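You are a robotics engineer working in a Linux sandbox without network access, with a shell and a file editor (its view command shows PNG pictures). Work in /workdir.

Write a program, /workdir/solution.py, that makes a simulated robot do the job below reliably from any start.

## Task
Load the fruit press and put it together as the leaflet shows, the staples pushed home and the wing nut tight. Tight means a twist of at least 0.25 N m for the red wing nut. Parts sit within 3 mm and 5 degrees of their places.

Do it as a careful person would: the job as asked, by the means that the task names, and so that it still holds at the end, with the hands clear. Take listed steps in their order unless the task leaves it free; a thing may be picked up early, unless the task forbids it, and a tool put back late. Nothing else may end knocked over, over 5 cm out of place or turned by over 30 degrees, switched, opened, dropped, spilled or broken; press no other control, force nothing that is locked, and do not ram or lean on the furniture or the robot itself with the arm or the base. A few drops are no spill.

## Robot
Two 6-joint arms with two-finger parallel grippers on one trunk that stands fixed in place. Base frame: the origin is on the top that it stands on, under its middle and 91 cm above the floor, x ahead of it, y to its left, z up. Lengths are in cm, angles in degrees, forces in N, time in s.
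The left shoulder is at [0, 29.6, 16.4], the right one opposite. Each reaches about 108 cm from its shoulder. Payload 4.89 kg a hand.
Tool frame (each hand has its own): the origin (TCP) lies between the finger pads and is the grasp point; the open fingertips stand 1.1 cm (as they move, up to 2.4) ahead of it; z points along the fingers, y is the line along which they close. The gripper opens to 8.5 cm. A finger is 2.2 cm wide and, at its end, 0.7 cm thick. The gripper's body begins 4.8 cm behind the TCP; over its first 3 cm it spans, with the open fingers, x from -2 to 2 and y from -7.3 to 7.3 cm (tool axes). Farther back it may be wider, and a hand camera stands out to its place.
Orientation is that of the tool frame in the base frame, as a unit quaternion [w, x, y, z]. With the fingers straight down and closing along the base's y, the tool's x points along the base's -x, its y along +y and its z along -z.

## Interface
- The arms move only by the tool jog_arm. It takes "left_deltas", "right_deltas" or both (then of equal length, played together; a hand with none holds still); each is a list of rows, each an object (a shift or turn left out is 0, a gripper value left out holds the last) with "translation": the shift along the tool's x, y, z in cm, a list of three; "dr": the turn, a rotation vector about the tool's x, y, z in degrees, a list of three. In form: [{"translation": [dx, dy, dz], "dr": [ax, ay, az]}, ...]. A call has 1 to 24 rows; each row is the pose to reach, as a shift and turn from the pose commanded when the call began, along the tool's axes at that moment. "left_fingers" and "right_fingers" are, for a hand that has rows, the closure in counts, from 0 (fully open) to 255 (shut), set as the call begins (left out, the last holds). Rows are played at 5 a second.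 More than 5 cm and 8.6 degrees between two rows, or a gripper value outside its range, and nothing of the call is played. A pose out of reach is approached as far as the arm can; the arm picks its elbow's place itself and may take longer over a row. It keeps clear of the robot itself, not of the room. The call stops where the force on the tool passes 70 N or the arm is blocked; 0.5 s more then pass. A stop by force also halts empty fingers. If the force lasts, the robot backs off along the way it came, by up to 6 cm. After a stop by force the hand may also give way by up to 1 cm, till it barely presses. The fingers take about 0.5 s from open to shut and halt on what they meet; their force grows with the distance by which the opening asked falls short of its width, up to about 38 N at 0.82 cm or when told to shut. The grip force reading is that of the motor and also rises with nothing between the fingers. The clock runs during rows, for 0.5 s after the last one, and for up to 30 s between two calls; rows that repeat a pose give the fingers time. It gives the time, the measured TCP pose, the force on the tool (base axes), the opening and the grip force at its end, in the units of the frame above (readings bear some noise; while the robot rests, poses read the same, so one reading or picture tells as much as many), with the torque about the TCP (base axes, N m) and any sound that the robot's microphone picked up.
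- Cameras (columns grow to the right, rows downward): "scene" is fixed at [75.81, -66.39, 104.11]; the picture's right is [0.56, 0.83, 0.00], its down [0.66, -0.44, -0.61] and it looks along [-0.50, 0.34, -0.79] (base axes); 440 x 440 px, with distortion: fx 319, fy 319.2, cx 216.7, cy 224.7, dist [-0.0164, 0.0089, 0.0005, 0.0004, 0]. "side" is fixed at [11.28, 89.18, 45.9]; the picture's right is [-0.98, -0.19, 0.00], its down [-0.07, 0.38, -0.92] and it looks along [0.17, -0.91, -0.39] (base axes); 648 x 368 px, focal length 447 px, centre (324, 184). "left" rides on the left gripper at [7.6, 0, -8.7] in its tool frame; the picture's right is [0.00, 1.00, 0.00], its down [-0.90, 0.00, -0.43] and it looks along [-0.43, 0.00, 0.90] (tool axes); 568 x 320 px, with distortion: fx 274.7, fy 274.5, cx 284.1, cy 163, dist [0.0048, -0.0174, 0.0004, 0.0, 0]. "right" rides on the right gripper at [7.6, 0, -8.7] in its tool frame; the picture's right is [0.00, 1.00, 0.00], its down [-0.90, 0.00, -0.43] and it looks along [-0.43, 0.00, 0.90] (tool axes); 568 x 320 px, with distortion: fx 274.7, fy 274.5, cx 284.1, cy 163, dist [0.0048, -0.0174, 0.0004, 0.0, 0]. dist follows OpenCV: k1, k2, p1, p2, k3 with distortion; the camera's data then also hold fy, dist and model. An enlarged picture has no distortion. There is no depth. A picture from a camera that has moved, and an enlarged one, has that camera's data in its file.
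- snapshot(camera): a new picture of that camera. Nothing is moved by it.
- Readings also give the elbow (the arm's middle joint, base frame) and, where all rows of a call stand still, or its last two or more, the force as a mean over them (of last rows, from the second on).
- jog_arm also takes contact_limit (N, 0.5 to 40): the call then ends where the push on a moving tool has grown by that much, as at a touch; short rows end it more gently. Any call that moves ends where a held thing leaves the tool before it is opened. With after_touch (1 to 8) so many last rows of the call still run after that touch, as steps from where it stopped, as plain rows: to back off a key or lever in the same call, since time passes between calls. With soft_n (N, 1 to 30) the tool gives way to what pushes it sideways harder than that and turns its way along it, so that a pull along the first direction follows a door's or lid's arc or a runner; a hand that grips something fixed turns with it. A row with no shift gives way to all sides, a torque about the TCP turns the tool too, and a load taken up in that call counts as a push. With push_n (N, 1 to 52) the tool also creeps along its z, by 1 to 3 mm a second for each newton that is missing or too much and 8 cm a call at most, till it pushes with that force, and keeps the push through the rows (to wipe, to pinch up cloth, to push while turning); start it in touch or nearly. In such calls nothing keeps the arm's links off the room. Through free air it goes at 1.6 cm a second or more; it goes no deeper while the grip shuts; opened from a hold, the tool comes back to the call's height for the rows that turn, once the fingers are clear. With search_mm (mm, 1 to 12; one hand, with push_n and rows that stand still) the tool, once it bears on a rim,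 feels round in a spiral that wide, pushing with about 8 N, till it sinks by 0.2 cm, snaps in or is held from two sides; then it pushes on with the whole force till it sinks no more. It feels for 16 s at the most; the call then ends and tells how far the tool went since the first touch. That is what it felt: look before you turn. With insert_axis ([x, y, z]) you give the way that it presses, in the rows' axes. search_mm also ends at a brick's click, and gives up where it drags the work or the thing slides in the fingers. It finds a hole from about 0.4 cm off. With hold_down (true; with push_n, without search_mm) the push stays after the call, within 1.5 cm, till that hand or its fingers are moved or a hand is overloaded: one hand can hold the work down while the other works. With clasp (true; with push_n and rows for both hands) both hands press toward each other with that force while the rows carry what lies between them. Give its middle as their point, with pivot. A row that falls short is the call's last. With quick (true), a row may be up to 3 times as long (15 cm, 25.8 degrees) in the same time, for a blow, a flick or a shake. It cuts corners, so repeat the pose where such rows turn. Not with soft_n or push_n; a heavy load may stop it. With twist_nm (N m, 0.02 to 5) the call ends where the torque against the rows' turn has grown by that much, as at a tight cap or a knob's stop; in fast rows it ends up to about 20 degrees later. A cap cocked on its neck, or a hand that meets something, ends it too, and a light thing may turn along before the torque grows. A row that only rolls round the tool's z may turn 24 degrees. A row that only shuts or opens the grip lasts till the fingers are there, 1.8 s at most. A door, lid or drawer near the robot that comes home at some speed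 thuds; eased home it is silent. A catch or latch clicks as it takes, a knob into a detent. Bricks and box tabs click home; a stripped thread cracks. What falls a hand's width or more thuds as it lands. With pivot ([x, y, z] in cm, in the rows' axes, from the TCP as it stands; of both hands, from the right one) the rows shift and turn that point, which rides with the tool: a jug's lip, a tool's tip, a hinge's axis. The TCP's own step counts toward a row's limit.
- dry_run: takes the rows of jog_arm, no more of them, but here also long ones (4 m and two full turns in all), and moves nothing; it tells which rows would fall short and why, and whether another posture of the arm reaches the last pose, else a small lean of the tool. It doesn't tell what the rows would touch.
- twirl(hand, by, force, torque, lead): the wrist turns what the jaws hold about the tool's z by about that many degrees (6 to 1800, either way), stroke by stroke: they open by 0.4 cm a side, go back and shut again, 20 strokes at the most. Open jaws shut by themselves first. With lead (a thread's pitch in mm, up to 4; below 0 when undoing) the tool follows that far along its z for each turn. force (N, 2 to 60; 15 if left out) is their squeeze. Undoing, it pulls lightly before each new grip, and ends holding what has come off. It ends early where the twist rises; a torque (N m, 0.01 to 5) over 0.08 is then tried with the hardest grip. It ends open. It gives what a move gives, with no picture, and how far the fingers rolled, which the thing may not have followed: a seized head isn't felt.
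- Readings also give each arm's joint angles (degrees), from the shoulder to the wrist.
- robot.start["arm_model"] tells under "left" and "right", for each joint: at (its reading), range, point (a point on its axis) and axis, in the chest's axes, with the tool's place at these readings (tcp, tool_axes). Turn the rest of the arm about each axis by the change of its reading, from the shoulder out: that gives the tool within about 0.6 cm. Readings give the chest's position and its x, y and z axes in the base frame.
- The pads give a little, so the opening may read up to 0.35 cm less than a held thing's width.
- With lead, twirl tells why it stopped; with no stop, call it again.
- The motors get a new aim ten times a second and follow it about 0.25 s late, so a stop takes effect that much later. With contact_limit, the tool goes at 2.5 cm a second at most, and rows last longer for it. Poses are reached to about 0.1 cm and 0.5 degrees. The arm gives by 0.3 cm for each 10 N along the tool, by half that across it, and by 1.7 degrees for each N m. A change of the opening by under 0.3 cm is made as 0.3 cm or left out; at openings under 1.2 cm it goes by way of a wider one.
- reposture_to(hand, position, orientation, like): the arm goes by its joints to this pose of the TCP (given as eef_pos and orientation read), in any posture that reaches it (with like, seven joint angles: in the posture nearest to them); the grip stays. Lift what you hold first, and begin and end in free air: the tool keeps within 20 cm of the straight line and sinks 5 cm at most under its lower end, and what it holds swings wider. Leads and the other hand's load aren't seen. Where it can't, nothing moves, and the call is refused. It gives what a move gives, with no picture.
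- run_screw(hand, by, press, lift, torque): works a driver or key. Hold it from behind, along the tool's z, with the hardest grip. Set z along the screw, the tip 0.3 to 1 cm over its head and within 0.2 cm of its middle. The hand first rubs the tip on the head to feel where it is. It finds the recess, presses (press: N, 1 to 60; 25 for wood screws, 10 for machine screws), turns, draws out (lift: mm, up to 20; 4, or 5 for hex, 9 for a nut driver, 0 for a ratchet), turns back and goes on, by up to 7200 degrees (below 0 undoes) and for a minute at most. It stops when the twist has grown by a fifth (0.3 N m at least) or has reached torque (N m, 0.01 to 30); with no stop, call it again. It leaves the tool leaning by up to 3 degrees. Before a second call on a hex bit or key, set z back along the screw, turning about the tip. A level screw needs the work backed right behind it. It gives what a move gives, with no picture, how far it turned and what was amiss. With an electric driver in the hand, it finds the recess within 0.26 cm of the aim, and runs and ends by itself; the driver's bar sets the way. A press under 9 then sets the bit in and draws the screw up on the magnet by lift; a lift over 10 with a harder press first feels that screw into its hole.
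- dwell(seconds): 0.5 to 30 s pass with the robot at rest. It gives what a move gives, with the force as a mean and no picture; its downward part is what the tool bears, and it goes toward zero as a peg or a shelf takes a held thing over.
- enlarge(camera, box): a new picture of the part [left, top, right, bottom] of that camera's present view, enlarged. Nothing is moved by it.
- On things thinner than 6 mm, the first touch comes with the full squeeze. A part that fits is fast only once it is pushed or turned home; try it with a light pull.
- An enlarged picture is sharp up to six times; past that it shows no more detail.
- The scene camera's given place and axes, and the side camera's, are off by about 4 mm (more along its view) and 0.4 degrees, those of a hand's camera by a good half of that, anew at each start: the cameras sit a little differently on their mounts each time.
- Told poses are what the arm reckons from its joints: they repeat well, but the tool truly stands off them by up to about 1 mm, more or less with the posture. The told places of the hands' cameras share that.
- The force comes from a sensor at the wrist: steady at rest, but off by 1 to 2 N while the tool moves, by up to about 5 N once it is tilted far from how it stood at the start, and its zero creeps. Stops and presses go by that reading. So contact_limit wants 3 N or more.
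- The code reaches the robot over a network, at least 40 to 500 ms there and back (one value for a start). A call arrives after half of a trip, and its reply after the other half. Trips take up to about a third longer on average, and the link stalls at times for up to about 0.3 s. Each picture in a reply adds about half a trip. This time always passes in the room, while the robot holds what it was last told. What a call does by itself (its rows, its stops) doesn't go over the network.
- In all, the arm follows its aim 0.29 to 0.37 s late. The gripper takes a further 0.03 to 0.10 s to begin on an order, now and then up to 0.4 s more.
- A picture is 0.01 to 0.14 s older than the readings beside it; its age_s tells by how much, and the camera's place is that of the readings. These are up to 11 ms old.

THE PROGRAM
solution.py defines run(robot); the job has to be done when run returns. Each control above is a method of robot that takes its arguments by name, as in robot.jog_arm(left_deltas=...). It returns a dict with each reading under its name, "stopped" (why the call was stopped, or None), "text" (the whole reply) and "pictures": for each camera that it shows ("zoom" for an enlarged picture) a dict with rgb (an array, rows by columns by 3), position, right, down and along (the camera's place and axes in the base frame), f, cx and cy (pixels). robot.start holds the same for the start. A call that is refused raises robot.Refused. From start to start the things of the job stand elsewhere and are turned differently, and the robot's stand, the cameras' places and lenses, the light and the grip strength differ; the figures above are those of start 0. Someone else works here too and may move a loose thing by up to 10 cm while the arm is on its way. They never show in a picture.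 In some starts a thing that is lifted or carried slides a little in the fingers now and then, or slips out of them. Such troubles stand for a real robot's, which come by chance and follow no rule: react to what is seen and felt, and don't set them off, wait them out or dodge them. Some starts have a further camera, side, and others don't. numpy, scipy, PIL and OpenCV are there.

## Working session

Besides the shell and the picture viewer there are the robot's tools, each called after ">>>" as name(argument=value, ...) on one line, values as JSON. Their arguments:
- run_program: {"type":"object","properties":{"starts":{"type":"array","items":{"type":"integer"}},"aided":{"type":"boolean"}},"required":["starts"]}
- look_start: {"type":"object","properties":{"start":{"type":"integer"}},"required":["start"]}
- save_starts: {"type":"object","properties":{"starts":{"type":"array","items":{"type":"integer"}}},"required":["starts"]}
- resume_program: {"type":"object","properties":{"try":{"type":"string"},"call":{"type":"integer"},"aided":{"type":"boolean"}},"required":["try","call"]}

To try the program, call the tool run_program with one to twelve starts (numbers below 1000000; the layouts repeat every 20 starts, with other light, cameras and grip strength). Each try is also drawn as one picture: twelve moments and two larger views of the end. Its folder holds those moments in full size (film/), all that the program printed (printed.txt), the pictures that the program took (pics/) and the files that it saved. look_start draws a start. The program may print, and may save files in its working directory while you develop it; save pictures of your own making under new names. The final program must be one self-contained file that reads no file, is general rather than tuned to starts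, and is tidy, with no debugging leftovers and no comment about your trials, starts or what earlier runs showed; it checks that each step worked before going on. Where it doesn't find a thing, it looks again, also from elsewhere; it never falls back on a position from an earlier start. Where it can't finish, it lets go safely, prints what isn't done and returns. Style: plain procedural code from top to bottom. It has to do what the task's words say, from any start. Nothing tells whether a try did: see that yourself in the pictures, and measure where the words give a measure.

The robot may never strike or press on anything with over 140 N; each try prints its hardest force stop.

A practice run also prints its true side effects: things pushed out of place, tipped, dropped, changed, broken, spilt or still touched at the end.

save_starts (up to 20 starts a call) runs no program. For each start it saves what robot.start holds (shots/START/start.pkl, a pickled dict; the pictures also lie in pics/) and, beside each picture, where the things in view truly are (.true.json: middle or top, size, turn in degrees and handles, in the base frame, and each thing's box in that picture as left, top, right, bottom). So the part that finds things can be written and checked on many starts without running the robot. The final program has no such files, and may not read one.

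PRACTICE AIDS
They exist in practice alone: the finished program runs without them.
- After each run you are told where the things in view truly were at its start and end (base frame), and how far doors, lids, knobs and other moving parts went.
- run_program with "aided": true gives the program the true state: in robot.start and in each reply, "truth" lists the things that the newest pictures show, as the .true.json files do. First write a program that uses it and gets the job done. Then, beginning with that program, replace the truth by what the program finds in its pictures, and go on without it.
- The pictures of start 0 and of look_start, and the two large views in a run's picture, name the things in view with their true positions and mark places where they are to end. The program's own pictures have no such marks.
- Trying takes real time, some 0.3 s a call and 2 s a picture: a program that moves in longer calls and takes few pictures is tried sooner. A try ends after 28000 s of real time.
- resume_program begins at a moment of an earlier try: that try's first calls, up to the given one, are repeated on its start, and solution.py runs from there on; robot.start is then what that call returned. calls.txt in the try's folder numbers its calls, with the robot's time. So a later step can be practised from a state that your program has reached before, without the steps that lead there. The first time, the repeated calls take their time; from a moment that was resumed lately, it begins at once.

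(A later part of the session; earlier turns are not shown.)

```bash
cd /workdir; cat src/55_looking.py
```

```text
# ---------------------------------------------------------------- looking

# Where the left camera aims for the survey, and the heading from which it looks; mirrored for the right one.
STATIONS = [(22, 26, -90), (46, 26, -90), (40, 14, -30), (16, 14, -30), (46, 20, 90), (22, 20, 90), (34, 40, 110), (34, 32, 150)]

# Changes of pose after which a kind looks much the same, though it isn't.
TWINS = {'half': [flip @ turn(z=21.75 * staves) for flip in (turn(), shift(z=WALL_TOP) @ turn(y=180)) for staves in (0, 1, -1, 2, -2)][1:],
         'block': [turned_about(turn(), (0, 0, 1.2), (0, 90, 0))]}
FIXED = np.full(6, 0.001)
FAIR, GOOD = 0.42, 0.6


def begin(robot):
    noted(robot.start)
    READING.update(lens={}, tried=[], barred=[])
    for hand in SIDE:
        shot = robot.start['pictures'][hand]
        READING['lens'][hand] = {'f': shot['f'], 'centre': np.array([shot['cx'], shot['cy']]), 'size': np.array(shot['rgb'].shape[1::-1])}
        SHOULDER[hand] = np.array(robot.start['arm_model'][hand]['point'][0]) + READING['chest position']


def shape_of(name):
    return SHAPES[THINGS[name]['kind']]


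def middle_of(name):
    return moved(THINGS[name]['pose'], shape_of(name)['middle'])


def points_of(name):
    return moved(THINGS[name]['pose'], shape_of(name)['edges'][:, :3])


def solids_but(name):
    return solids_of(obstacles(name))


def aimed(point, distance, yaw, lean):
    """The tool pose whose camera sees the point from a distance, looking towards yaw and leaning from the vertical."""
    tool = turn(z=yaw) @ turn(y=33 - lean) @ DOWN
    sight = (turn(z=yaw) @ turn(y=-lean))[:3, :3] @ (0, 0, -distance)
    return shift(*point - sight - (tool @ CAMERA)[:3, 3]) @ tool


def robot_solids(hand, joints):
    """The solids of the robot that may come before this hand's camera."""
    other, cube = OTHER[hand], solid(arc(1.05, count=8), -0.9, 0.9)
    balls = np.vstack([*arm_balls(hand, joints)[:2], *arm_balls(other, joints_now(other))])
    arms = [np.c_[cube[:, :3], cube[:, 3] * ball[3] - cube[:, :3] @ ball[:3]] for ball in balls]
    return arms + solids_of([(gripper_shape(gap_now(other)), tool_pose(other))])


def blockers_now(hand):
    return robot_solids(hand, joints_now(hand)) + solids_of([(gripper_shape(gap_now(hand)), tool_pose(hand))])[:-1]


def wide_picture(robot, hand):
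    """The whole view of a hand's camera, with a mask of where the robot is out of the way."""
    view = view_of(robot.snapshot(camera=hand)['pictures'][hand], hand, blockers_now(hand))
    camera, size = camera_of(view), view['rgb'].shape[1::-1]
    pixels = np.dstack(np.meshgrid(*[np.arange(4, count, 8) for count in size]))
    rays = np.dstack([(pixels - view['centre']) / view['f'], np.ones(pixels.shape[:2])]).reshape(-1, 3) @ camera[:3, :3].T
    ends = camera[:3, 3] + rays * (camera[2, 3] / np.maximum(-rays[:, 2:], 0.2))
    free = ~hidden(ends, camera[:3, 3], view['blockers'] + POLE['solids']).reshape(pixels.shape[:2])
    view['free'] = cv2.erode(cv2.resize(free.astype(np.float32), size), np.ones((7, 7)))
    return view


def picture(robot, hand, points, margin=1.5):
    """A view from the hand's camera, enlarged to the points with a margin (cm) around them."""
    lens = READING['lens'][hand]
    local = moved(inv(tool_pose(hand) @ CAMERA @ MOUNT[hand]), points)
    depth = np.maximum(local[:, 2:], 3)
    pixels, spare = local[:, :2] / depth * lens['f'] + lens['centre'], margin * lens['f'] / np.median(depth)
    low, high = np.clip(pixels.min(0) - spare, 0, lens['size']), np.clip(pixels.max(0) + spare, 0, lens['size'])
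    size = lens['size'] * np.clip(((high - low) / lens['size']).max(), 1 / 6, 1)
    corner = np.clip((low + high - size) / 2, 0, lens['size'] - size)
    if size[0] > 0.92 * lens['size'][0]:
        return wide_picture(robot, hand)
    box = np.r_[corner, corner + size].round().astype(int).tolist()
    return view_of(robot.enlarge(camera=hand, box=box)['pictures']['zoom'], hand, blockers_now(hand))


def take_viewpoint(robot, hand, points, distance, eyes=(), lean=35, hiding=(), keep_from=()):
    """Takes the hand's camera to where it sees the points, from another side than the given eyes; tells whether it could.

    hiding are solids that shouldn't come between; keep_from are joint angles that the other arm is yet to take.
    """
    middle, things, options = (points.min(0) + points.max(0)) / 2, obstacles() + [(LOW_AIR, np.eye(4))], []
    for yaw in range(-180, 180, 20):
        for steeper, farther in ((0, 0), (12, 0), (24, 0), (0, 8), (16, 8)):
            tool = aimed(middle, distance + farther, yaw, lean - steeper)
            joints, eye = joints_for(hand, tool), (tool @ CAMERA)[:3, 3]
            if allowed(joints, 5):
                apart = 1.3 * min([0.9] + [norm(np.cross(unit(eye - middle), unit(other - middle))) for other in eyes])
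                options.append((apart - steeper / 120 - farther / 60 - np.abs(joints - joints_now(hand)).max() / 900, tool, joints))
    best = None
    for merit, tool, joints in sorted(options, key=lambda option: -option[0]):
        if best and merit < best[0]:
            break
        if room_at(hand, joints, OPEN, things) > 2 and all(body_room(hand, joints, OPEN, other) > 2 for other in keep_from):
            eye, some = (tool @ CAMERA)[:3, 3], points[::len(points) // 20 + 1]
            merit -= 1.5 * hidden(some, eye, list(hiding) + robot_solids(hand, joints)).mean()
            if (not best or merit > best[0]) and route(hand, tool, OPEN):
                best = merit, tool
    if best:
        travel(robot, hand, best[1], OPEN)
    return best is not None


def views_around(robot, hand, name, count, distance):
    views = []
    while len(views) < count and take_viewpoint(robot, hand, points_of(name), distance, [camera_of(view)[:3, 3] for view in views],
                                                hiding=solids_but(name)):
        views.append(picture(robot, hand, points_of(name)))
    return views


def set_pan(pose):
    """Notes where the pan stands, and with it all that is on it."""
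    for thing in THINGS.values():
        if 'seat' in thing:
            thing['pose'] = pose @ inv(THINGS['pan']['pose']) @ thing['pose']
    THINGS['pan']['pose'] = pose


def best_fit(name, views, starts, slack=LOOSE, spans=SPANS, axes=np.eye(3), shape=None):
    """The fit from the first starting pose, unless one from another is clearly better."""
    blockers = solids_but(name)
    fits = [fitted(shape or shape_of(name), pose, views, blockers, slack, spans, axes) for pose in starts]
    return max(fits, key=lambda fit: fit[1] * (1.02 if fit is fits[0] else 1))


def searched_fit(name, views, start):
    """The best fit from around the starting pose; where that is poor, from many others farther off."""
    dice, middle, twins = np.random.default_rng(0), shape_of(name)['middle'], TWINS.get(THINGS[name]['kind'], [])
    pose, score = best_fit(name, views, [start] + [turned_about(start, moved(start, middle), (*xy, 0)) for xy in arc(9, count=4)])
    for spread in (0.3, 0.6, 1.0, 1.5):
        others = [shift(*dice.normal(size=3) * 1.2 * spread) @ turned_about(pose, moved(pose, middle), dice.normal(size=3) * 12 * spread)
                  for pose in ([pose] * 6 if spread < 0.5 else [start, pose] * 10)]
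        pose, score = best_fit(name, views, [pose] + others)
        if twins and 'felt' not in THINGS[name]:
            pose, score = best_fit(name, views, [pose] + [pose @ twin for twin in twins])
        if score > GOOD:
            break
    return pose, score


def colour_match(volume, kind, pose):
    cells = ((upper_edges(SHAPES[kind], pose, 40)[1] - (*CORNER, 0)) / (CELL, CELL, LAYER)).round().astype(int) + (RIM, RIM, 0)
    i, j, layer = np.clip(cells, 0, np.array(volume.shape)[[2, 3, 0]] - 1).T
    return volume[layer, BINS + 1 + list(COLOURS).index(KINDS[kind][1]), i, j].mean() / 255


def stands_free(kind, pose):
    """Whether a thing could lie so: on the table or a board, and in no other thing."""
    others = [(shape_of(name), thing['pose']) for name, thing in THINGS.items() if thing['kind'] != 'holder']
    lowest = moved(pose, SHAPES[kind]['edges'][:, :3])[:, 2].min()
    apart = all(norm(moved(pose, SHAPES[kind]['middle']) - middle_of(name)) > 0.5 * SHAPES[kind]['reach'] + 1
                for name, thing in THINGS.items() if thing['kind'] == kind)
    return apart and -0.6 < lowest < 2.7 and distance_between(SHAPES[kind], pose, others + [(POLE, np.eye(4))]) > -0.5


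def blank_out(volume, name):
    """Takes the cues that a thing accounts for out of the volume."""
    points, mask = points_of(name), np.zeros(volume.shape[2:], np.uint8)
    cells = ((points[:, :2] - CORNER) / CELL + RIM).round().astype(np.int32)[:, ::-1]
    kind = THINGS[name]['kind']
    if kind in ('board', 'half'):
        mask[tuple(np.clip(cells[:, ::-1], 0, np.array(mask.shape) - 1).T)] = 1
        mask = cv2.dilate(mask, np.ones((3, 3)))
    else:
        cv2.fillConvexPoly(mask, cv2.convexHull(cells), 1)
    volume[:int(points[:, 2].max() / LAYER) + 2, :BINS + 1, mask > 0] //= 2 if kind == 'board' else 8


def locate(volume, views, kind, former, effort):
    """Adds to the known things those of this kind that the views show; former are the poses at which they were last seen."""
    names = [name for name in ([kind] if KINDS[kind][0] == 1 else [kind + ' 1', kind + ' 2']) if name not in THINGS]
    shape, blockers, fits = SHAPES[kind], solids_but(None), []
    slack = LOOSE if kind in TASK else LEVEL
    rests = KINDS[kind][4][:4 if effort else 2 if kind == 'half' else 1] if names else []
    count = (10 if kind in ('half', 'block', 'staple') else 5) + 3 * effort
    for group in [group for rest in rests for group in likely_poses(volume, kind, count, rest)] + [[pose] for pose in former]:
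        near = [view for view in views if in_picture(view, projected(view, moved(group[0], shape['middle']))[0], -4 * shape['reach'])]
        for spans in ((0.8, 0.5, 0.35), (0.5, 0.35, 0.3)):
            pose, score = max((fitted(shape, pose, near, blockers, slack, spans) for pose in group), key=lambda fit: fit[1])
            group = [pose] + [pose @ twin for twin in TWINS.get(kind, []) if score > 0.14]
        fits.append((score * (0.3 + 0.7 * colour_match(volume, kind, pose)), pose))
    for score, pose in sorted(fits, key=lambda fit: -fit[0]):
        if names and score > 0.12 and stands_free(kind, pose):
            THINGS[names[0]] = {'kind': kind, 'pose': pose, 'score': score}
            blank_out(volume, names.pop(0))


def leaflet_in(views):
    """The pose of the leaflet, which stands somewhere behind the press."""
    behind, blockers, views = shift(*THINGS['pan']['pose'][:3, 3]), solids_but(None), [{**view, 'slopes': {}} for view in views]
    fits = [fitted(SHAPES['leaflet'], behind @ shift(x, y) @ turn(z=-90), views, blockers, LEVEL, (2.2, 2.2, 2.2, 0.8, 0.7, 0.5, 0.5, 0.4))
            for x in range(20, 42, 3) for y in range(-12, 13, 2)]
    return max(fits, key=lambda fit: fit[1])[0]


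def pan_in(views):
    """The pan's pose from wide views: first its rim, then the way that its spout points."""
    shape = SHAPES['pan']
    rough = [fitted(shape, group[0], views, slack=LEVEL) for group in likely_poses(cue_volume(views), 'pan', 3, turn())]
    pose = max(rough, key=lambda fit: fit[1])[0]
    edges = shape['edges']
    spout = {**shape, 'edges': edges[edges[:, 1] < -11]}
    pose = max((pose @ turn(z=yaw) for yaw in range(0, 360, 2)), key=lambda pose: fitted(spout, pose, views, (), FIXED, (0.35,))[1])
    pose, score = fitted(shape, pose, views, solids_but('pan'), LEVEL)
    if score < 0.1:
        raise Trouble('the pan is not to be seen')
    return pose


def sweep(robot, offset):
    """Wide views of the whole table from both hands, which keep well above whatever may be on it."""
    views = []
    for hand in sorted(SIDE, key=lambda hand: -tool_pose(hand)[2, 3]) if THINGS else []:
        park(robot, hand)
    THINGS['unseen'] = {'kind': 'unseen', 'pose': np.eye(4)}
    try:
        for hand in SIDE:
            park(robot, OTHER[hand])
            for x, y, yaw in STATIONS:
                poses = route(hand, aimed(np.array([x, -SIDE[hand] * y, 0]), 44, -SIDE[hand] * (yaw - offset), 30), OPEN)
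                if poses:
                    play(robot, hand, poses + poses[-1:] * 2, OPEN)
                    views.append(wide_picture(robot, hand))
    finally:
        del THINGS['unseen']
    return views


def calibrate(robot, views):
    """Fits the mounts of both cameras, and the pan's pose, to views of the pan from all round."""
    close = []
    for hand in ('right', 'left'):
        park(robot, OTHER[hand])
        close += views_around(robot, hand, 'pan', 5, 32)
    for _ in range(2):
        set_pan(fitted(SHAPES['pan'], THINGS['pan']['pose'], views + close, solids_but('pan'), LEVEL, calibrate=True)[0])


def take_stock(views, effort=0):
    """Finds in wide views all that isn't on the press; with more effort also what lies in unusual ways."""
    former = [THINGS.pop(name) for name, thing in list(THINGS.items()) if name != 'pan' and 'seat' not in thing]
    THINGS['leaflet'] = {'kind': 'leaflet', 'pose': leaflet_in(views)}
    volume = cue_volume(views)
    blank_out(volume, 'pan')
    blank_out(volume, 'leaflet')
    for kind in list(KINDS)[1:]:
        locate(volume, views, kind, [thing['pose'] for thing in former if thing['kind'] == kind], effort)
    for name, thing in list(THINGS.items()):
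        if thing['kind'] == 'staple' and 'seat' not in thing and tilt_of(thing['pose']) < 20:
            THINGS['holder of ' + name] = {'kind': 'holder', 'pose': thing['pose']}


def survey(robot, round_number):
    """Looks over the whole table, each round from a little elsewhere; twice if something is missing."""
    for number in (round_number, round_number + 1):
        views = sweep(robot, (0, 15, -12)[number % 3])
        pose = pan_in(views)
        if 'calibrated' not in READING or norm((pose - THINGS['pan']['pose'])[:2, 3]) > 0.5:
            THINGS.setdefault('pan', {'kind': 'pan', 'pose': pose})
            set_pan(fitted(SHAPES['pan'], pose, views, slack=LEVEL, calibrate='calibrated' not in READING)[0])
            take_stock(views)
            calibrate(robot, views)
            READING['calibrated'] = True
        take_stock(views, min(number, 5))
        kinds = [thing['kind'] for thing in THINGS.values()]
        if all(kinds.count(kind) == KINDS[kind][0] for kind in TASK):
            return


def examine(robot, name):
    """Measures a thing's pose from close by; gives the views."""
    thing, views = THINGS[name], []
    for hand in sorted(SIDE, key=lambda hand: abs(norm(middle_of(name)[:2] - SHOULDER[hand][:2]) - 36)):
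        if len(views) < 2:
            park(robot, OTHER[hand])
            views += views_around(robot, hand, name, 2 - len(views), 28)
    pose, score = searched_fit(name, views, thing['pose'])
    if score < FAIR:
        thing.pop('seat', None)
        raise Trouble('the %s is not where it was seen' % name)
    thing['pose'], thing['score'] = pose, score
    return views
```

```bash
cd /workdir; cat src/60_planning.py
```

```text
# ---------------------------------------------------------------- planning grasps

PARKINGS = (60, 110, 160, 20)
HOVER = SPINDLE_TOP + 2.5
PASSING = 11.0

# In the leaflet's order: each kind's seats in the press frame, and the height above its seat from which it is set down.
TASK = {
    'bag': ([turn(z=yaw) @ shift(z=FLOOR) for yaw in (0, 180)], 1.0),
    'half': ([turn(z=yaw) @ shift(z=FLOOR) for yaw in (0, 180)], 1.2),
    'staple': ([shift(x, 0, FLOOR + LUG_TOP - PIN_LENGTH) for x in (LUG_X, -LUG_X)], 2.9),
    'moon': ([turn(z=yaw) @ shift(z=9.2) for yaw in (0, 180)], 4.6),
    'block': ([shift(x, 0, 12.0) for x in (2.33, -2.33)], 1.2),
    'plate': ([shift(z=14.4)], 5.3),
    'washer': ([shift(z=16.8)], 2.9),
    'nut': ([shift(z=17.2)], 2.5),
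}


def pinches(point, closing, pointing, width, tilts, cost=0.0, bite=0.0):
    """Grasps whose fingertips reach as far as the point, tilted about a line along which they close, that bite behind it."""
    grasps, closing, pointing = [], np.array(closing, float), np.array(pointing, float)
    for tilt in sorted({sign * tilt for tilt in tilts for sign in (1, -1)}):
        along = moved(turn(*tilt * closing), pointing)
        tip = point - 1.1 * abs(np.sin(np.radians(tilt))) * pointing + bite * (along - (along @ pointing) * pointing)
        for across in (closing, -closing):
            grasps.append({'pose': frame(np.c_[np.cross(across, along), across, along], tip - fingertip(width) * along),
                           'width': width, 'cost': cost + abs(tilt) / 150})
    return grasps


def grasps_of(kind):
    """The grasps by which a kind is brought to its seat, and those by which it is picked up where it lies otherwise."""
    x_axis, y_axis, z_axis = np.eye(3)
    grasps = []
    if kind == 'bag':
        for x in (0, 1.9, -1.9, 2.2, -2.2):
            far = np.sqrt(5.72 ** 2 - max(abs(x) - 1.1, 0) ** 2)
            grasps += pinches((x, (far + 1.02) / 2, 1.6), y_axis, -z_axis, far - 1.02, (0, 15, 20, 25, 30, 45), abs(x) / 10)
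        for x in (0, 2.0, -2.0):
            grasps += pinches((x, 3.6, 2.6), z_axis, y_axis, 5.2, (0, 35), 0.2) + pinches((x, 2.6, 2.6), z_axis, -y_axis, 5.2, (0, 35), 0.2)
    if kind == 'half':
        for angle in np.linspace(13.9, 166.1, 8):
            outward, cost = moved(turn(z=angle), x_axis), abs(angle - 90) / 120
            grasps += pinches(6.5 * outward + (0, 0, 5.9), outward, -z_axis, 0.8, (0, 20, 25, 30, 35, 45, 55, 65), cost, 1.3)
            grasps += pinches(6.5 * outward + (0, 0, 2.6), outward, z_axis, 0.8, (0, 30, 55), cost + 0.3, 1.3)
    if kind == 'staple':
        grasps += pinches((0, 0, 3.55), x_axis, -z_axis, 1.0, (0, 15, 25, 35, 45), 0, 0.5)
        grasps += pinches((0, 0, 2.9), y_axis, -z_axis, 3.6, (0, 20, 45), 0.9)
        for side in (1, -1):
            grasps += pinches((0.38 * side, 0, 3.0), y_axis, side * x_axis, 3.6, (0, 30, 45), 1.0)
    if kind == 'moon':
        for x in np.arange(-2, 2.1, 0.5):
            grasps += pinches((x, 3.17, 1.42), y_axis, -z_axis, 1.35, (0, 20, 25, 30, 35, 40), abs(x) / 20)
        grasps += pinches((0, 3.45, 0.25), y_axis, -z_axis, 5.1, (0, 30), 0.3) + pinches((0, 3.45, 0.8), y_axis, z_axis, 5.1, (0, 20), 0.3)
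        grasps += pinches((0, 4.2, 0.6), z_axis, -y_axis, 1.17, (0, 30), 0.3)
    if kind == 'block':
        for roll, width, height in ((0, 2.2, 2.4), (90, 2.4, 2.2), (180, 2.2, 2.4), (270, 2.4, 2.2)):
            closing, pointing = moved(turn(y=roll), [x_axis, -z_axis])
            for y in (0, 2.3, -2.3, 2.8, -2.8):
                grasps += pinches((0, y, 1.2) + (height / 2 - 0.35) * pointing, closing, pointing, width, (0, 10, 20, 45), abs(y) / 20)
                grasps += pinches((0, y, 1.2) - 0.25 * pointing, closing, pointing, width, (0, 20, 35), 0.7 + abs(y) / 10)
    for yaw in range(0, 360, 20) if kind in ('plate', 'washer') else []:
        outward, closing = moved(turn(z=yaw), [x_axis, y_axis])
        if kind == 'plate':
            grasps += pinches(2.6 * outward + (0, 0, 0.4), z_axis, -outward, 0.8, (0,), 0.3)
            grasps += pinches(2.8 * outward + (0, 0, 1.3), closing, z_axis, 7.95, (0,), 0.3)
        if kind == 'plate' and yaw < 180:
            grasps += pinches((0, 0, 1.0), closing, -z_axis, 3.4, (0, 20, 35))
        if kind == 'washer' and yaw < 180:
            grasps += pinches((0, 0, -0.3), closing, -z_axis, 3.6, (0, 20, 35)) + pinches((0, 0, 0.1), closing, -z_axis, 3.6, (0,), 0.8)
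    for side in (1, -1) if kind == 'nut' else []:
        flats = moved(turn(z=22.5 * side), y_axis)
        grasps += pinches((0, 0, 0.8), flats, -z_axis, 3.33, (0, 25, 40))
        grasps += pinches((3.8 * side, 0, 2.7), y_axis, z_axis, 1.4, (0, 30), 0.3)
        for pointing in (y_axis, -y_axis):
            grasps += pinches((3.8 * side, 0, 2.1) + 0.6 * pointing, z_axis, pointing, 1.78, (0, 30, 50), 0.3)
    return grasps


def likes_of(kind):
    """The changes of pose that leave a kind looking and fitting the same."""
    middle = SHAPES[kind]['middle']
    yaws = {'staple': 180, 'block': 180, 'plate': 30, 'washer': 30, 'nut': 30}.get(kind, 360)
    flips = (0, 180) if kind in ('bag', 'block', 'washer') else (0,)
    return [turn(z=yaw) @ turned_about(np.eye(4), middle, (0, flip, 0)) for yaw in range(0, 360, yaws) for flip in flips]


def way_in(tool):
    """The poses from which the tool comes in to a grasp: high up, and a little way back along the fingers."""
    back = tool @ shift(z=-6)
    return shift(z=max(0, 13.5 - back[2, 3])) @ back, back


def lifted(pose, kind, height):
    """The pose of a thing when it is raised until its lowest point is at least at that height."""
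    return shift(z=max(2.0, height - moved(pose, SHAPES[kind]['edges'][:, :3])[:, 2].min())) @ pose


def way_up(kind, pose, slant):
    """The poses through which a thing is lifted: a little straight up, then so far aside from the nearer arm's base."""
    away = min(((moved(pose, SHAPES[kind]['middle']) - point) * (1, 1, 0) for point in SHOULDER.values()), key=norm)
    return [shift(z=2) @ pose] + line(shift(z=2) @ pose, shift(*slant * unit(away)) @ lifted(pose, kind, 11), 3.5)


def entry(kind, tool):
    """The poses, from its seat, by which a part comes in when the tool holds it so: tight fits go in tipped, one side first."""
    if kind == 'half':
        tipped = turned_about(np.eye(4), (0, WALL_OUTER, 0), (-5.5, 0, 0))
        return [shift(0, -0.15, 1.2) @ tipped, shift(0, -0.15, 0.1) @ tipped, shift(0, 0.25, 0.1) @ tipped, shift(0, 0.25, 0.15)]
    if kind == 'moon':
        side = -np.sign(tool[0, 2])
        return [shift(x * side, -0.04, z) @ turn(y=12 * side) for x, z in ((-0.35, 5.1), (-0.35, 3.8), (-0.05, 3.2), (0.03, 1.6))] + [shift(z=1.2)]
    return []


def release_gap(grasp):
    return grasp['width'] + 0.6


def openings(name, pose, grasps, things):
    """The grasps that have room among these things, each with its opening and merit."""
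    kind, found = THINGS[name]['kind'], []
    for grasp in grasps:
        tool = pose @ grasp['pose']
        for spare in (1.8, 1.0) if hand_room(tool, grasp['width'], things) > 0.05 else []:
            room = min(hand_room(tool, grasp['width'] + spare, things + [(SHAPES[kind], pose)]) + 0.05,
                       hand_room(tool @ shift(z=-2), grasp['width'] + spare, things) - 0.05)
            if room > 0.15:
                merit = min(room, 0.5) + spare / 4 - grasp['cost'] - 0.3 * READING['tried'].count((kind, grasp['number']))
                found.append({**grasp, 'opening': min(grasp['width'] + spare, OPEN), 'merit': merit})
                break
    return sorted(found, key=lambda grasp: -grasp['merit'])


def takeable(name, pose):
    from_above = [grasp for grasp in GRASPS[THINGS[name]['kind']] if (pose @ grasp['pose'])[2, 2] < -0.35]
    return openings(name, pose, from_above, obstacles(name))


def placings(name, grasps, goals):
    """The pairs of grasp and goal that leave the gripper room to let go, with their merits, the best first."""
    things, options = obstacles(name), []
    for goal in goals:
        steepest = -0.99 if THINGS[name]['kind'] == 'nut' and goal[2, 3] > FLOOR else -0.35
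        for grasp in grasps:
            tool = goal @ grasp['pose']
            room = hand_room(tool, release_gap(grasp), things) if tool[2, 2] < steepest else -1
            if room > 0.05:
                options.append((grasp['merit'] + 1.5 * min(room, 0.5) + 0.5 * min(room, 1.1), grasp, goal))
    return sorted(options, key=lambda option: -option[0])


def reach_room(hand, tools, gap, things, parkings=PARKINGS, load=None):
    """The parking of the other arm that leaves this one room at all these tool poses, and that room."""
    ways, best = [joints_for(hand, tool) for tool in tools], (None, -9.0)
    for parking in parkings if all(map(allowed, ways)) else []:
        room = min(arm_room(hand, joints, gap, things, parked_joints(parking), load) for joints in ways)
        if room > best[1] + 0.3:
            best = parking, room
        if room > 1.5:
            break
    return best


def plan_taking(name, pose, hand, grasp):
    """How this hand takes a thing by a grasp and lifts it, and how much room the arm has for that."""
    kind, tool, things = THINGS[name]['kind'], pose @ grasp['pose'], obstacles(name)
    load, best = (SHAPES[kind], inv(grasp['pose'])), (0, -9.0)
    parking, room = reach_room(hand, [tool, *way_in(tool)], grasp['opening'], things)
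    for slant in (0, 4, 8) if room > 0.4 and (hand, grasp['number']) not in READING['barred'] else ():
        tools = [step @ grasp['pose'] for step in way_up(kind, pose, slant)[1:]]
        if not slant or min(hand_room(tool, grasp['width'], things, load) for tool in tools) > 0.6:
            lift = reach_room(hand, tools, grasp['width'], things, (parking,), load)[1]
            best = (slant, lift) if lift > best[1] + 0.2 else best
        if best[1] > 1.8 or pose[2, 3] > FLOOR:
            break
    return {'hand': hand, 'grasp': grasp, 'parking': parking, 'slant': best[0], 'room': min(room, best[1])}


def room_to_place(name, goal, hand, grasp, parkings=PARKINGS):
    kind, tool = THINGS[name]['kind'], goal @ grasp['pose']
    tools = [tool, way_in(tool)[0], lifted(goal, kind, HOVER if goal[2, 3] >= FLOOR - 0.1 else 11) @ grasp['pose']]
    tools += [goal @ step @ grasp['pose'] for step in entry(kind, grasp['pose'])[-2:-1]]
    return reach_room(hand, tools, release_gap(grasp), obstacles(name), parkings)


def plan_move(name, pose, grasps, goals):
    """The best way to bring a thing from its pose to one of the goals by one of the grasps, or None."""
    takings, best = {}, None
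    for merit, grasp, goal in placings(name, grasps, goals):
        if best and merit < best['merit'] + 0.02:
            break
        for hand in SIDE:
            if (hand, grasp['number']) not in takings:
                takings[hand, grasp['number']] = plan_taking(name, pose, hand, grasp)
            move = takings[hand, grasp['number']]
            room = move['room'] > 0.4 and min(move['room'], room_to_place(name, goal, hand, grasp, (move['parking'],))[1])
            crossings = int(SIDE[hand] * (pose @ grasp['pose'])[1, 3] > 10) + int(SIDE[hand] * (goal @ grasp['pose'])[1, 2] < -0.2)
            total = merit - 0.4 * max(2 - room, 0) - 0.1 * crossings
            if room > 0.4 and (not best or total > best['merit']):
                best = {**move, 'goal': goal, 'merit': total}
    return best


def meeting_pose(name, hand, giving, taking, waiting):
    """A pose in mid-air at which this hand can hold a thing by one grasp while the other hand comes to take it by another, or None."""
    dice, things, taker, best = np.random.default_rng(0), obstacles(name) + [(LOW_AIR, np.eye(4))], OTHER[hand], (None, 1.0)
    for axes in Rotation.random(1500, dice).as_matrix():
        pose = frame(axes, dice.uniform((28, -30, 22), (52, 30, 42))) @ shift(*-shape_of(name)['middle'])
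        tools = [pose @ grasp['pose'] @ shift(z=-back) for back in (0, PASSING) for grasp in (giving, taking)]
        if max(tools[0][2, 2], tools[1][2, 2]) > 0.25 or not allowed(joints_for(hand, tools[0]), 12):
            continue
        ways = [joints_for(which, tool) for which, tool in zip((hand, taker) * 2, tools)]
        if all(allowed(joints, 12) for joints in ways):
            room = min(arm_room(taker, ways[3], taking['opening'], things, ways[0], other_gap=giving['width']),
                       arm_room(hand, ways[2], release_gap(giving), things, ways[1], other_gap=taking['width']),
                       arm_room(hand, ways[0], giving['width'], things, parked_joints(waiting)),
                       hand_room(tools[0], OPEN, things, (shape_of(name), inv(giving['pose']))), hand_room(tools[3], OPEN, things))
            meet = min(body_room(taker, ways[1], taking['opening'], ways[0], giving['width']),
                       body_room(hand, ways[0], release_gap(giving), ways[1], taking['width']))
            merit = room + 0.1 * min(norm(pose[:2, 3] - THINGS['pan']['pose'][:2, 3]), 20) - pose[2, 3] / 50
            if meet > 0.3 and room > 1.5 and merit > best[1]:
                best = pose, merit
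    return best[0]


def plan_passing(name, hand, giving, goals, waiting):
    """How the other hand, parked at waiting, can take a thing from this one in mid-air so that it reaches one of the goals; or None."""
    afloat, misses = shift(z=100), set()
    giver = [(gripper_shape(giving['width']), afloat @ giving['pose'])]
    grasps = [grasp for grasp in GRASPS[THINGS[name]['kind']] if any((goal @ grasp['pose'])[2, 2] < -0.35 for goal in goals)]
    for _, grasp, goal in placings(name, openings(name, afloat, grasps, giver), goals):
        pairs = [(giving['pose'] @ shift(z=-max(back, 0)), grasp['pose'] @ shift(z=min(back, 0))) for back in (0, 2, -2, 5, -5)]
        if grasp['number'] in misses or any(distance_between(gripper_shape(release_gap(giving)), first, [(gripper_shape(grasp['opening']), second)]) < 0.5
                                            for first, second in pairs):
            continue
        parking, room = room_to_place(name, goal, OTHER[hand], grasp)
        meeting = meeting_pose(name, hand, giving, grasp, waiting) if room > 0.4 else None
        if meeting is not None:
            return {'hand': OTHER[hand], 'grasp': grasp, 'goal': goal, 'parking': parking, 'meeting': meeting}
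        misses |= {grasp['number']} if room > 0.4 else set()
        if len(misses) > 5:
            break
    return None


def plan_handover(name, grasps, goals):
    """A move that only picks a thing up, by a grasp from which the other hand can take it on to one of the goals; or None."""
    for grasp in grasps:
        for hand in SIDE:
            move = plan_taking(name, THINGS[name]['pose'], hand, grasp)
            if move['room'] > 0.4 and plan_passing(name, hand, grasp, goals, move['parking']):
                return {**move, 'goal': None}
    return None


def free_spots(name):
    """Places on the table and the boards where there is room for a thing, the roomiest first."""
    boards = [thing['pose'] for thing in THINGS.values() if thing['kind'] == 'board']
    others = np.vstack([points_of(other) for other, thing in THINGS.items() if other != name and thing['kind'] != 'board'])
    radius, spots = {'half': 7.5, 'bag': 6.0, 'moon': 6.0}.get(THINGS[name]['kind'], 4.5), []
    for x in np.arange(18, 54, 2.0):
        for y in np.arange(-44, 45, 2.0):
            inset = max([-depth_outside(SHAPES['board']['solids'][0][:-2], moved(inv(board), (x, y, 0))) for board in boards] + [-99])
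            room = min(norm(others[:, :2] - (x, y), axis=1).min(), norm(THINGS['pan']['pose'][:2, 3] - (x, y)) - PAN_RADIUS,
                       *[norm(SHOULDER[hand][:2] - (x, y)) - 18 for hand in SIDE])
            if abs(inset) > radius and room > radius + 1:
                spots.append((min(room, radius + 6) - 0.02 * norm(middle_of(name)[:2] - (x, y)), (x, y, BOARD_TOP * (inset > 0))))
    chosen = []
    for _, spot in sorted(spots, reverse=True):
        if all(norm(np.subtract(spot, other)) > 7 for other in chosen):
            chosen.append(spot)
    return chosen[:5]


def standing(name, rests=()):
    """For each free spot and each way in which a thing may be left lying there, its poses."""
    shape, kind = shape_of(name), THINGS[name]['kind']
    usual = [turn(y=90), turn(y=-90)] if kind == 'staple' else [turn(), turn(y=180)] if kind in ('bag', 'block') else [turn()]
    for spot in free_spots(name):
        for rest in rests or usual:
            pose = rest @ shift(*-shape['middle'])
            pose = shift(z=-moved(pose, shape['edges'][:, :3])[:, 2].min()) @ pose
            poses = [shift(*spot) @ turn(z=yaw) @ pose for yaw in range(0, 360, 30)]
            yield [pose for pose in poses if distance_between(shape, shift(z=0.6) @ pose, obstacles(name)) > 0.5]


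def plan_detour(name, grasps, goals):
    """A move that leaves a thing where it can be taken anew in a way that reaches one of the goals, or None."""
    for poses in standing(name) if THINGS[name]['kind'] not in ('staple', 'washer') else []:
        for _ in range(3):
            move = plan_move(name, THINGS[name]['pose'], grasps, poses)
            if move is None:
                break
            if plan_move(name, move['goal'], takeable(name, move['goal']), goals):
                return move
            poses = [pose for pose in poses if pose is not move['goal']]
    return None


GRASPS = {kind: [{**grasp, 'number': number} for number, grasp in enumerate(grasps_of(kind))] for kind in TASK}
```

```bash
cd /workdir; cat src/70_handling.py
```

```text
# ---------------------------------------------------------------- taking and setting down

IN_HAND = np.array([0.3, 0.05, 0.3, 0.7, 2, 0.7])
SLID = np.array([1, 0.3, 1, 5, 12, 6])
NUDGED = np.array([1, 1, 0.001, 0.01, 0.01, 0.1])
ANCHOR = np.array([0.2, 0.2, 0.1, 0.001, 0.001, 0.001])

# How far a seated part may seem off: sideways, in height, in its turn and in its lean. The spindle centres the last three.
LIMITS = {'bag': (0.22, 0.3, 3, 3.5), 'half': (0.24, 0.24, 3, 2), 'staple': (0.28, 0.3, 4.3, 6), 'moon': (0.24, 0.3, 3.5, 3),
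          'block': (0.22, 0.3, 3, 6), 'plate': (0.5, 0.3, 90, 4), 'washer': (0.5, 0.35, 90, 7), 'nut': (0.5, 0.35, 90, 6)}
# What the task allows; it has to do where a kind has given trouble more than once.
TOLERANCE = (0.3, 0.3, 5, 5)
TROUBLES = []


def holds(hand):
    return hand in HELD and gap_now(hand) > max(0.2, HELD[hand]['grasp']['width'] - 0.8)


def held_name(hand):
    if not holds(hand):
        raise Trouble('the %s has slipped out' % HELD[hand]['name'])
    return HELD[hand]['name']


def tool_for(hand, pose):
    return pose @ inv(HELD[hand]['pose'])


def measure_held(hand, views):
    """Finds how the thing sits in the fingers."""
    name, tool = held_name(hand), tool_pose(hand)
    pose, pads = THINGS[name]['pose'], moved(tool, (0, 0, 1))
    starts, slack = [pose] + [turned_about(pose, pads, angle * tool[:3, 1]) for angle in (-8, 8, -18, 18)], IN_HAND
    if THINGS[name]['kind'] == 'half':
        starts, slack = starts + [pose @ turn(z=yaw) for yaw in (-4, 4, -8, 8)], IN_HAND * (1.5, 3, 1.5, 3, 1.5, 4)
    pose, score = best_fit(name, views, starts, slack, SPANS, tool[:3, :3])
    starts = [pose] + [shift(*tool[:3, :3] @ (x, 0, z)) @ pose for x, z in arc(0.5, count=6)]
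    pose, score = best_fit(name, views, starts, slack, SPANS[2:], tool[:3, :3])
    if score < GOOD + 0.08:
        turns = [(0, angle, 0) for angle in range(-90, 91, 15)] + [(x, 0, z) for x, z in arc(10, count=4)]
        starts = [pose] + [turned_about(THINGS[name]['pose'], pads, tool[:3, :3] @ vector) for vector in turns]
        starts += [shift(*tool[:3, :3] @ (x, 0, z)) @ THINGS[name]['pose'] for x, z in arc(1.2, count=6)]
        slid, _ = best_fit(name, views, starts, SLID, SPANS, tool[:3, :3])
        slid, better = best_fit(name, views, [slid], SLID, SPANS[2:], tool[:3, :3])
        if better > max(1.08 * score, FAIR):
            pose, score = slid, better
    if score < 0.8 * FAIR:
        raise Trouble('the %s is not to be seen in the fingers' % name)
    THINGS[name]['pose'], HELD[hand]['pose'] = pose, inv(tool) @ pose


def look_at_held(robot, hand):
    measure_held(hand, [picture(robot, hand, points_of(held_name(hand)), 2.5)])


def glance_at_held(robot, hand):
    """Like look_at_held, where the step has to go on even if the thing doesn't show well."""
    try:
        look_at_held(robot, hand)
    except Trouble as trouble:
        print(trouble)


def ease(robot, hand, goal, what, limit=8):
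    """Moves straight and slowly to a pose that should be reached without a touch."""
    if glide(robot, hand, goal, 1.0, contact_limit=limit):
        raise Trouble('the %s hand was stopped %s' % (hand, what))


def touch_down(robot, hand, goal, past=0.0, limit=5):
    """Lowers the tool to the goal, or that much past it, unless it bears on something; gives how far above the goal it ends."""
    near = shift(z=0.7) @ goal
    if tool_pose(hand)[2, 3] < near[2, 3] + 0.3 or not glide(robot, hand, near, 0.4, contact_limit=limit):
        glide(robot, hand, shift(z=-past) @ goal, 0.11, contact_limit=limit)
    return tool_pose(hand)[2, 3] - goal[2, 3]


def close_on(robot, hand, name, grasp, origin):
    """Shuts the fingers on a thing; opens them again unless they meet it as they should."""
    thing = THINGS[name]
    miss = abs(set_fingers(robot, hand, 0) - grasp['width'])
    if miss > (0.11 if thing['kind'] == 'block' else 0.6):
        set_fingers(robot, hand, grasp['opening'])
        if miss < 0.3:
            thing.update(pose=thing['pose'] @ TWINS['block'][0], felt=True)
            raise Setback('the %s lies on another side than it seemed' % name)
        raise Trouble('the fingers did not close on the %s as they should' % name)
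    HELD[hand] = {'name': name, 'grasp': grasp, 'pose': inv(tool_pose(hand)) @ thing['pose'], 'origin': origin}


def approach(robot, name, move):
    """Brings the hand above a thing; tells whether the arm can go on from there to take and lift it."""
    hand, grasp, thing = move['hand'], move['grasp'], THINGS[name]
    tool = thing['pose'] @ grasp['pose']
    park(robot, OTHER[hand], move['parking'])
    try:
        travel(robot, hand, way_in(tool)[0], grasp['opening'])
    except Trouble as trouble:
        print(trouble)
        return False
    lift = [pose @ grasp['pose'] for pose in way_up(thing['kind'], thing['pose'], move['slant'])]
    return in_reach(robot, hand, [way_in(tool)[1], tool @ shift(z=-2), tool @ shift(z=0.3), *lift])


def grip(robot, name, move, views):
    """Takes hold of a thing from above it, and sees how the fingers have it."""
    hand, grasp, thing = move['hand'], move['grasp'], THINGS[name]
    READING['tried'].append((thing['kind'], grasp['number']))
    view = picture(robot, hand, points_of(name))
    if best_fit(name, [view], [thing['pose']], 0.1 * LOOSE, SPANS[2:])[1] < 0.5 * thing['score']:
        READING['tried'].pop()
        raise Trouble('the %s has been moved' % name)
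    thing['pose'] = best_fit(name, views + [view], [thing['pose']], spans=SPANS[3:])[0]
    tool = thing['pose'] @ grasp['pose']
    ease(robot, hand, way_in(tool)[1], 'above the ' + name)
    ease(robot, hand, tool, 'on its way to the ' + name)
    close_on(robot, hand, name, grasp, thing['pose'])
    try:
        look_at_held(robot, hand)
    except Trouble:
        del HELD[hand]
        set_fingers(robot, hand, grasp['opening'])
        raise


def hand_over(robot, hand, goals, waiting):
    """Passes the held thing to the other hand in mid-air; gives the move by which that hand brings it to one of the goals."""
    name, taker, held = held_name(hand), OTHER[hand], HELD[hand]
    move = plan_passing(name, hand, {**held['grasp'], 'pose': inv(held['pose'])}, goals, waiting)
    if not move:
        raise Setback('the other hand cannot take the %s over' % name)
    grasp, thing = move['grasp'], THINGS[name]
    travel(robot, hand, tool_for(hand, move['meeting']))
    look_at_held(robot, hand)
    travel(robot, taker, thing['pose'] @ grasp['pose'] @ shift(z=-PASSING), grasp['opening'])
    views = [picture(robot, which, points_of(held_name(hand))) for which in (hand, taker)]
    measure_held(hand, views)
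    thing['pose'] = pose = best_fit(name, views[1:], [thing['pose']], 0.04 * LOOSE, SPANS[2:])[0]
    leaving = taker
    try:
        ease(robot, taker, pose @ grasp['pose'], 'on its way to the ' + name)
        close_on(robot, taker, name, grasp, held['origin'])
        HELD[taker]['pose'], leaving = inv(tool_pose(taker)) @ pose, hand
        del HELD[hand]
        set_fingers(robot, hand, release_gap(held['grasp']) + 0.3)
    finally:
        glide(robot, leaving, tool_pose(leaving) @ shift(z=-PASSING), 1.5)
    look_at_held(robot, taker)
    park(robot, hand, move['parking'])
    return move


def raise_held(robot, hand, slant=0):
    """Lifts the held thing clear of all around it."""
    name = held_name(hand)
    kind, pose, height = THINGS[name]['kind'], THINGS[name]['pose'], HOVER if over_press(name) else 11
    THINGS[name].pop('seat', None)
    if points_of(name)[:, 2].min() < height - 0.5:
        way = way_up(kind, pose, slant)
        ease(robot, hand, tool_for(hand, way[0]), 'lifting the ' + name, 25)
        ease(robot, hand, tool_for(hand, lifted(pose, kind, HOVER) if height == HOVER else way[-1]), 'lifting the ' + name, 15)


def let_go(robot, hand):
    """Opens the fingers a little and draws them back."""
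    gap = release_gap(HELD[hand]['grasp'])
    held_name(hand)
    del HELD[hand]
    set_fingers(robot, hand, gap)
    withdraw(robot, hand)


def withdraw(robot, hand):
    high, back = way_in(tool_pose(hand))
    play(robot, hand, line(tool_pose(hand), back, 1.0) + line(back, high, 2.0) + [high])


def set_down(robot, hand, goal):
    """Leaves the held thing on the table or a board."""
    name = held_name(hand)
    travel(robot, hand, tool_for(hand, lifted(goal, THINGS[name]['kind'], 11)))
    glance_at_held(robot, hand)
    held_name(hand)
    touch_down(robot, hand, tool_for(hand, goal), 0.3)
    let_go(robot, hand)


# ---------------------------------------------------------------- seating parts on the press

def on_press(name):
    return inv(THINGS['pan']['pose']) @ THINGS[name]['pose']


def over_press(name):
    return norm(points_of(name)[:, :2] - THINGS['pan']['pose'][:2, 3], axis=1).min() < PAN_RADIUS - 0.5


def seated(kind):
    return [name for name, thing in THINGS.items() if thing['kind'] == kind and thing.get('seat') is not None]


def misfit(name, seat):
    """How far a part is from a seat: sideways, in height, in its turn and in its lean."""
    kind, pose, middle = THINGS[name]['kind'], on_press(name), shape_of(name)['middle']
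    vector = min((rotation_vector(pose @ inv(seat @ like)) for like in likes_of(kind)), key=norm)
    way = moved(pose, middle) - moved(seat, middle)
    return np.array([norm(way[:2]), abs(way[2]), abs(vector[2]), norm(vector[:2])])


def sits_well(name, seat, share=1.0):
    """Whether a part is as near to a seat as it should be; with a share, that much nearer sideways and in its turn."""
    kind = THINGS[name]['kind']
    limits = np.maximum(LIMITS[kind], TOLERANCE if TROUBLES.count(kind) > 1 else 0)
    return (misfit(name, seat) < limits * (share, 1, share, 1)).all()


def aim_for(kind, place):
    """Where exactly to bring a part: staples and half-moon boards go by how the basket stands."""
    halves = [on_press(name) for name in seated('half')]
    if kind == 'staple':
        lugs = np.vstack([moved(half, [(-LUG_X, LUG_Y, LUG_TOP), (LUG_X, LUG_Y, LUG_TOP)]) for half in halves])
        first, second = lugs[lugs[:, 0] * place[0, 3] > 0]
        yaw = wrapped(np.degrees(np.arctan2(*(second - first)[1::-1])) - 90, 180)
        return shift(*(first + second)[:2] / 2, place[2, 3]) @ turn(z=0.6 * yaw) @ frame(place[:3, :3])
    if kind == 'moon':
        half = max(halves, key=lambda half: half[1, 1] * place[1, 1])
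        return shift(half[0, 3], 0.5 * half[1, 3]) @ place
    return place


def watch(robot, hand, name, places):
    """Brings the other hand's camera to where it sees a part at these places in the press frame; gives the hands that watch."""
    poses = [THINGS['pan']['pose'] @ place for place in places]
    tools = [tool_for(hand, pose) for pose in poses]
    ways = [joints_for(hand, tool) for tool in tools + [way_in(tools[-1])[0]]]
    if any(joints is None for joints in ways):
        raise Trouble('the %s arm cannot bring the %s to its seat as it holds it' % (hand, name))
    hiding = solids_but(name) + solids_of([(gripper_shape(gap_now(hand)), tools[1])])
    points = np.vstack([moved(pose, shape_of(name)['edges'][:, :3]) for pose in poses[:2]])
    came = take_viewpoint(robot, OTHER[hand], points, 34, [(tools[1] @ CAMERA)[:3, 3]], 58, hiding, ways)
    return [hand, OTHER[hand]] if came else [hand]


def anchors_in(views):
    """Measures the press anew, as the first view shows it; gives for each camera the shift that makes it see the press just there."""
    press = joined(SHAPES['pan'], *[placed(on_press(name), SHAPES['half']) for name in seated('half')])
    pose, score = best_fit('pan', views, [THINGS['pan']['pose']], NUDGED, shape=press)
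    if score < 0.6 * FAIR:
        raise Trouble('the pan is not where it was seen')
    starts = [pose] + [shift(*xy) @ pose for xy in arc(0.2, count=4)]
    fits = [best_fit('pan', [view], starts, ANCHOR, SPANS[2:], shape=press)[0] for view in views]
    set_pan(shift(*(fits[0] - pose)[:2, 3]) @ pose)
    return {view['hand']: THINGS['pan']['pose'] @ inv(fit) for view, fit in zip(views, fits)}


def sight_pan(robot, hands):
    """Looks at the press with these hands' cameras, and gives their anchors. The basket may shift until it is locked."""
    views = [picture(robot, hand, points_of('pan'), 0.7) for hand in hands]
    anchors = anchors_in(views)
    views = [{**view, 'told': anchors[view['hand']] @ view['told']} for view in views]
    for name in seated('half') if not seated('moon') else []:
        THINGS[name]['pose'] = best_fit(name, views, [THINGS[name]['pose']], 0.1 * LOOSE, SPANS[3:])[0]
    return anchors


def anchored_views(robot, anchors, name):
    views = [picture(robot, hand, points_of(name)) for hand in anchors]
    return [{**view, 'told': anchors[view['hand']] @ view['told']} for view in views]


def bring_to_seat(robot, hand, place):
    """Carries the held part over its seat and lowers it there; gives the hands whose cameras watch."""
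    name = held_name(hand)
    kind = THINGS[name]['kind']
    outward = unit(moved(place, shape_of(name)['middle']) * (1, 1, 0)) * (kind in ('bag', 'half', 'moon', 'block'))
    aside = shift(*0.5 * outward + (0, 0, TASK[kind][1])) @ place
    high = lifted(aside, kind, HOVER)

    def tool_at(pose):
        return tool_for(hand, THINGS['pan']['pose'] @ pose)

    def measure():
        measure_held(hand, anchored_views(robot, anchors, held_name(hand)))

    travel(robot, hand, tool_at(high))
    hands = watch(robot, hand, held_name(hand), [high, aside, place])
    anchors = sight_pan(robot, hands)
    measure()
    if hand_room(tool_at(place), gap_now(hand) + 0.4, obstacles(name)) < -0.05:
        raise Setback('the %s has turned too far in the fingers' % name)
    glide(robot, hand, tool_at(high))
    ease(robot, hand, tool_at(aside), 'lowering the ' + name)
    anchors = sight_pan(robot, hands)
    measure()
    for offset in [(0, 0), (0, 0), *arc(0.15, count=4)]:
        aim = aim_for(kind, place)
        way = [shift(*offset) @ aim @ step for step in entry(kind, inv(HELD[hand]['pose']))] or [shift(*offset, TASK[kind][1]) @ aim]
        ease(robot, hand, tool_at(way[0]), 'over the seat of the ' + name)
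        rows = [pose for a, b in zip(way, way[1:]) for pose in line(tool_at(a), tool_at(b), 0.25, 2)]
        if not play(robot, hand, rows, contact_limit=6):
            left = touch_down(robot, hand, tool_at(aim if rows or kind in ('bag', 'block') else shift(*offset) @ aim))
            if kind == 'nut' and left < 1.6:
                return hands
            if kind == 'staple' and push_staple(robot, hand, tool_at(aim)):
                slide(robot, hand, tool_at(frame(place[:3, :3], on_press(name)[:3, 3])))
                return hands
            measure()
            if kind not in ('nut', 'staple') and sits_well(name, aim, 0.7):
                if kind == 'half':
                    slide(robot, hand, tool_at(aim))
                return hands
        glide(robot, hand, shift(z=max(tool_at(way[0])[2, 3] - tool_pose(hand)[2, 3], 0.3)) @ tool_pose(hand), 0.7)
        measure()
    raise Trouble('the %s does not go down to its seat' % name)


def slide(robot, hand, goal):
    """Sets the held part right on its seat, without lifting it."""
    goal = shift(z=tool_pose(hand)[2, 3] - goal[2, 3]) @ goal
    play(robot, hand, line(tool_pose(hand), goal, 0.1, 1.5) + [goal], contact_limit=6)


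def push_staple(robot, hand, goal):
    """Pushes the held staple into the lugs, feeling for their holes if it bears on them; tells whether it went home."""
    if tool_pose(hand)[2, 3] > goal[2, 3] + PIN_LENGTH - 0.3:
        play(robot, hand, [tool_pose(hand)] * 3, push_n=10, search_mm=3, insert_axis=(-tool_pose(hand)[2, :3]).tolist())
        held_name(hand)
    if tool_pose(hand)[2, 3] < goal[2, 3] + PIN_LENGTH - 0.3:
        glide(robot, hand, shift(z=goal[2, 3] - 0.7 - tool_pose(hand)[2, 3]) @ tool_pose(hand), 0.12, contact_limit=12)
    return tool_pose(hand)[2, 3] < goal[2, 3] + 0.25


def check_seat(robot, anchors, name):
    """Measures a part that lies on the press, and notes it as seated if it sits well."""
    thing, seats = THINGS[name], TASK[THINGS[name]['kind']][0]
    thing['seat'] = None
    pose, score = searched_fit(name, anchored_views(robot, anchors, name), thing['pose'])
    if score < FAIR:
        raise Setback('the %s is not to be seen on its seat' % name)
    thing.update(pose=pose, score=score)
    seat = min(range(len(seats)), key=lambda seat: misfit(name, seats[seat])[0])
    if not sits_well(name, seats[seat]):
        raise Setback('the %s does not sit well' % name)
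    thing['seat'] = seat
```

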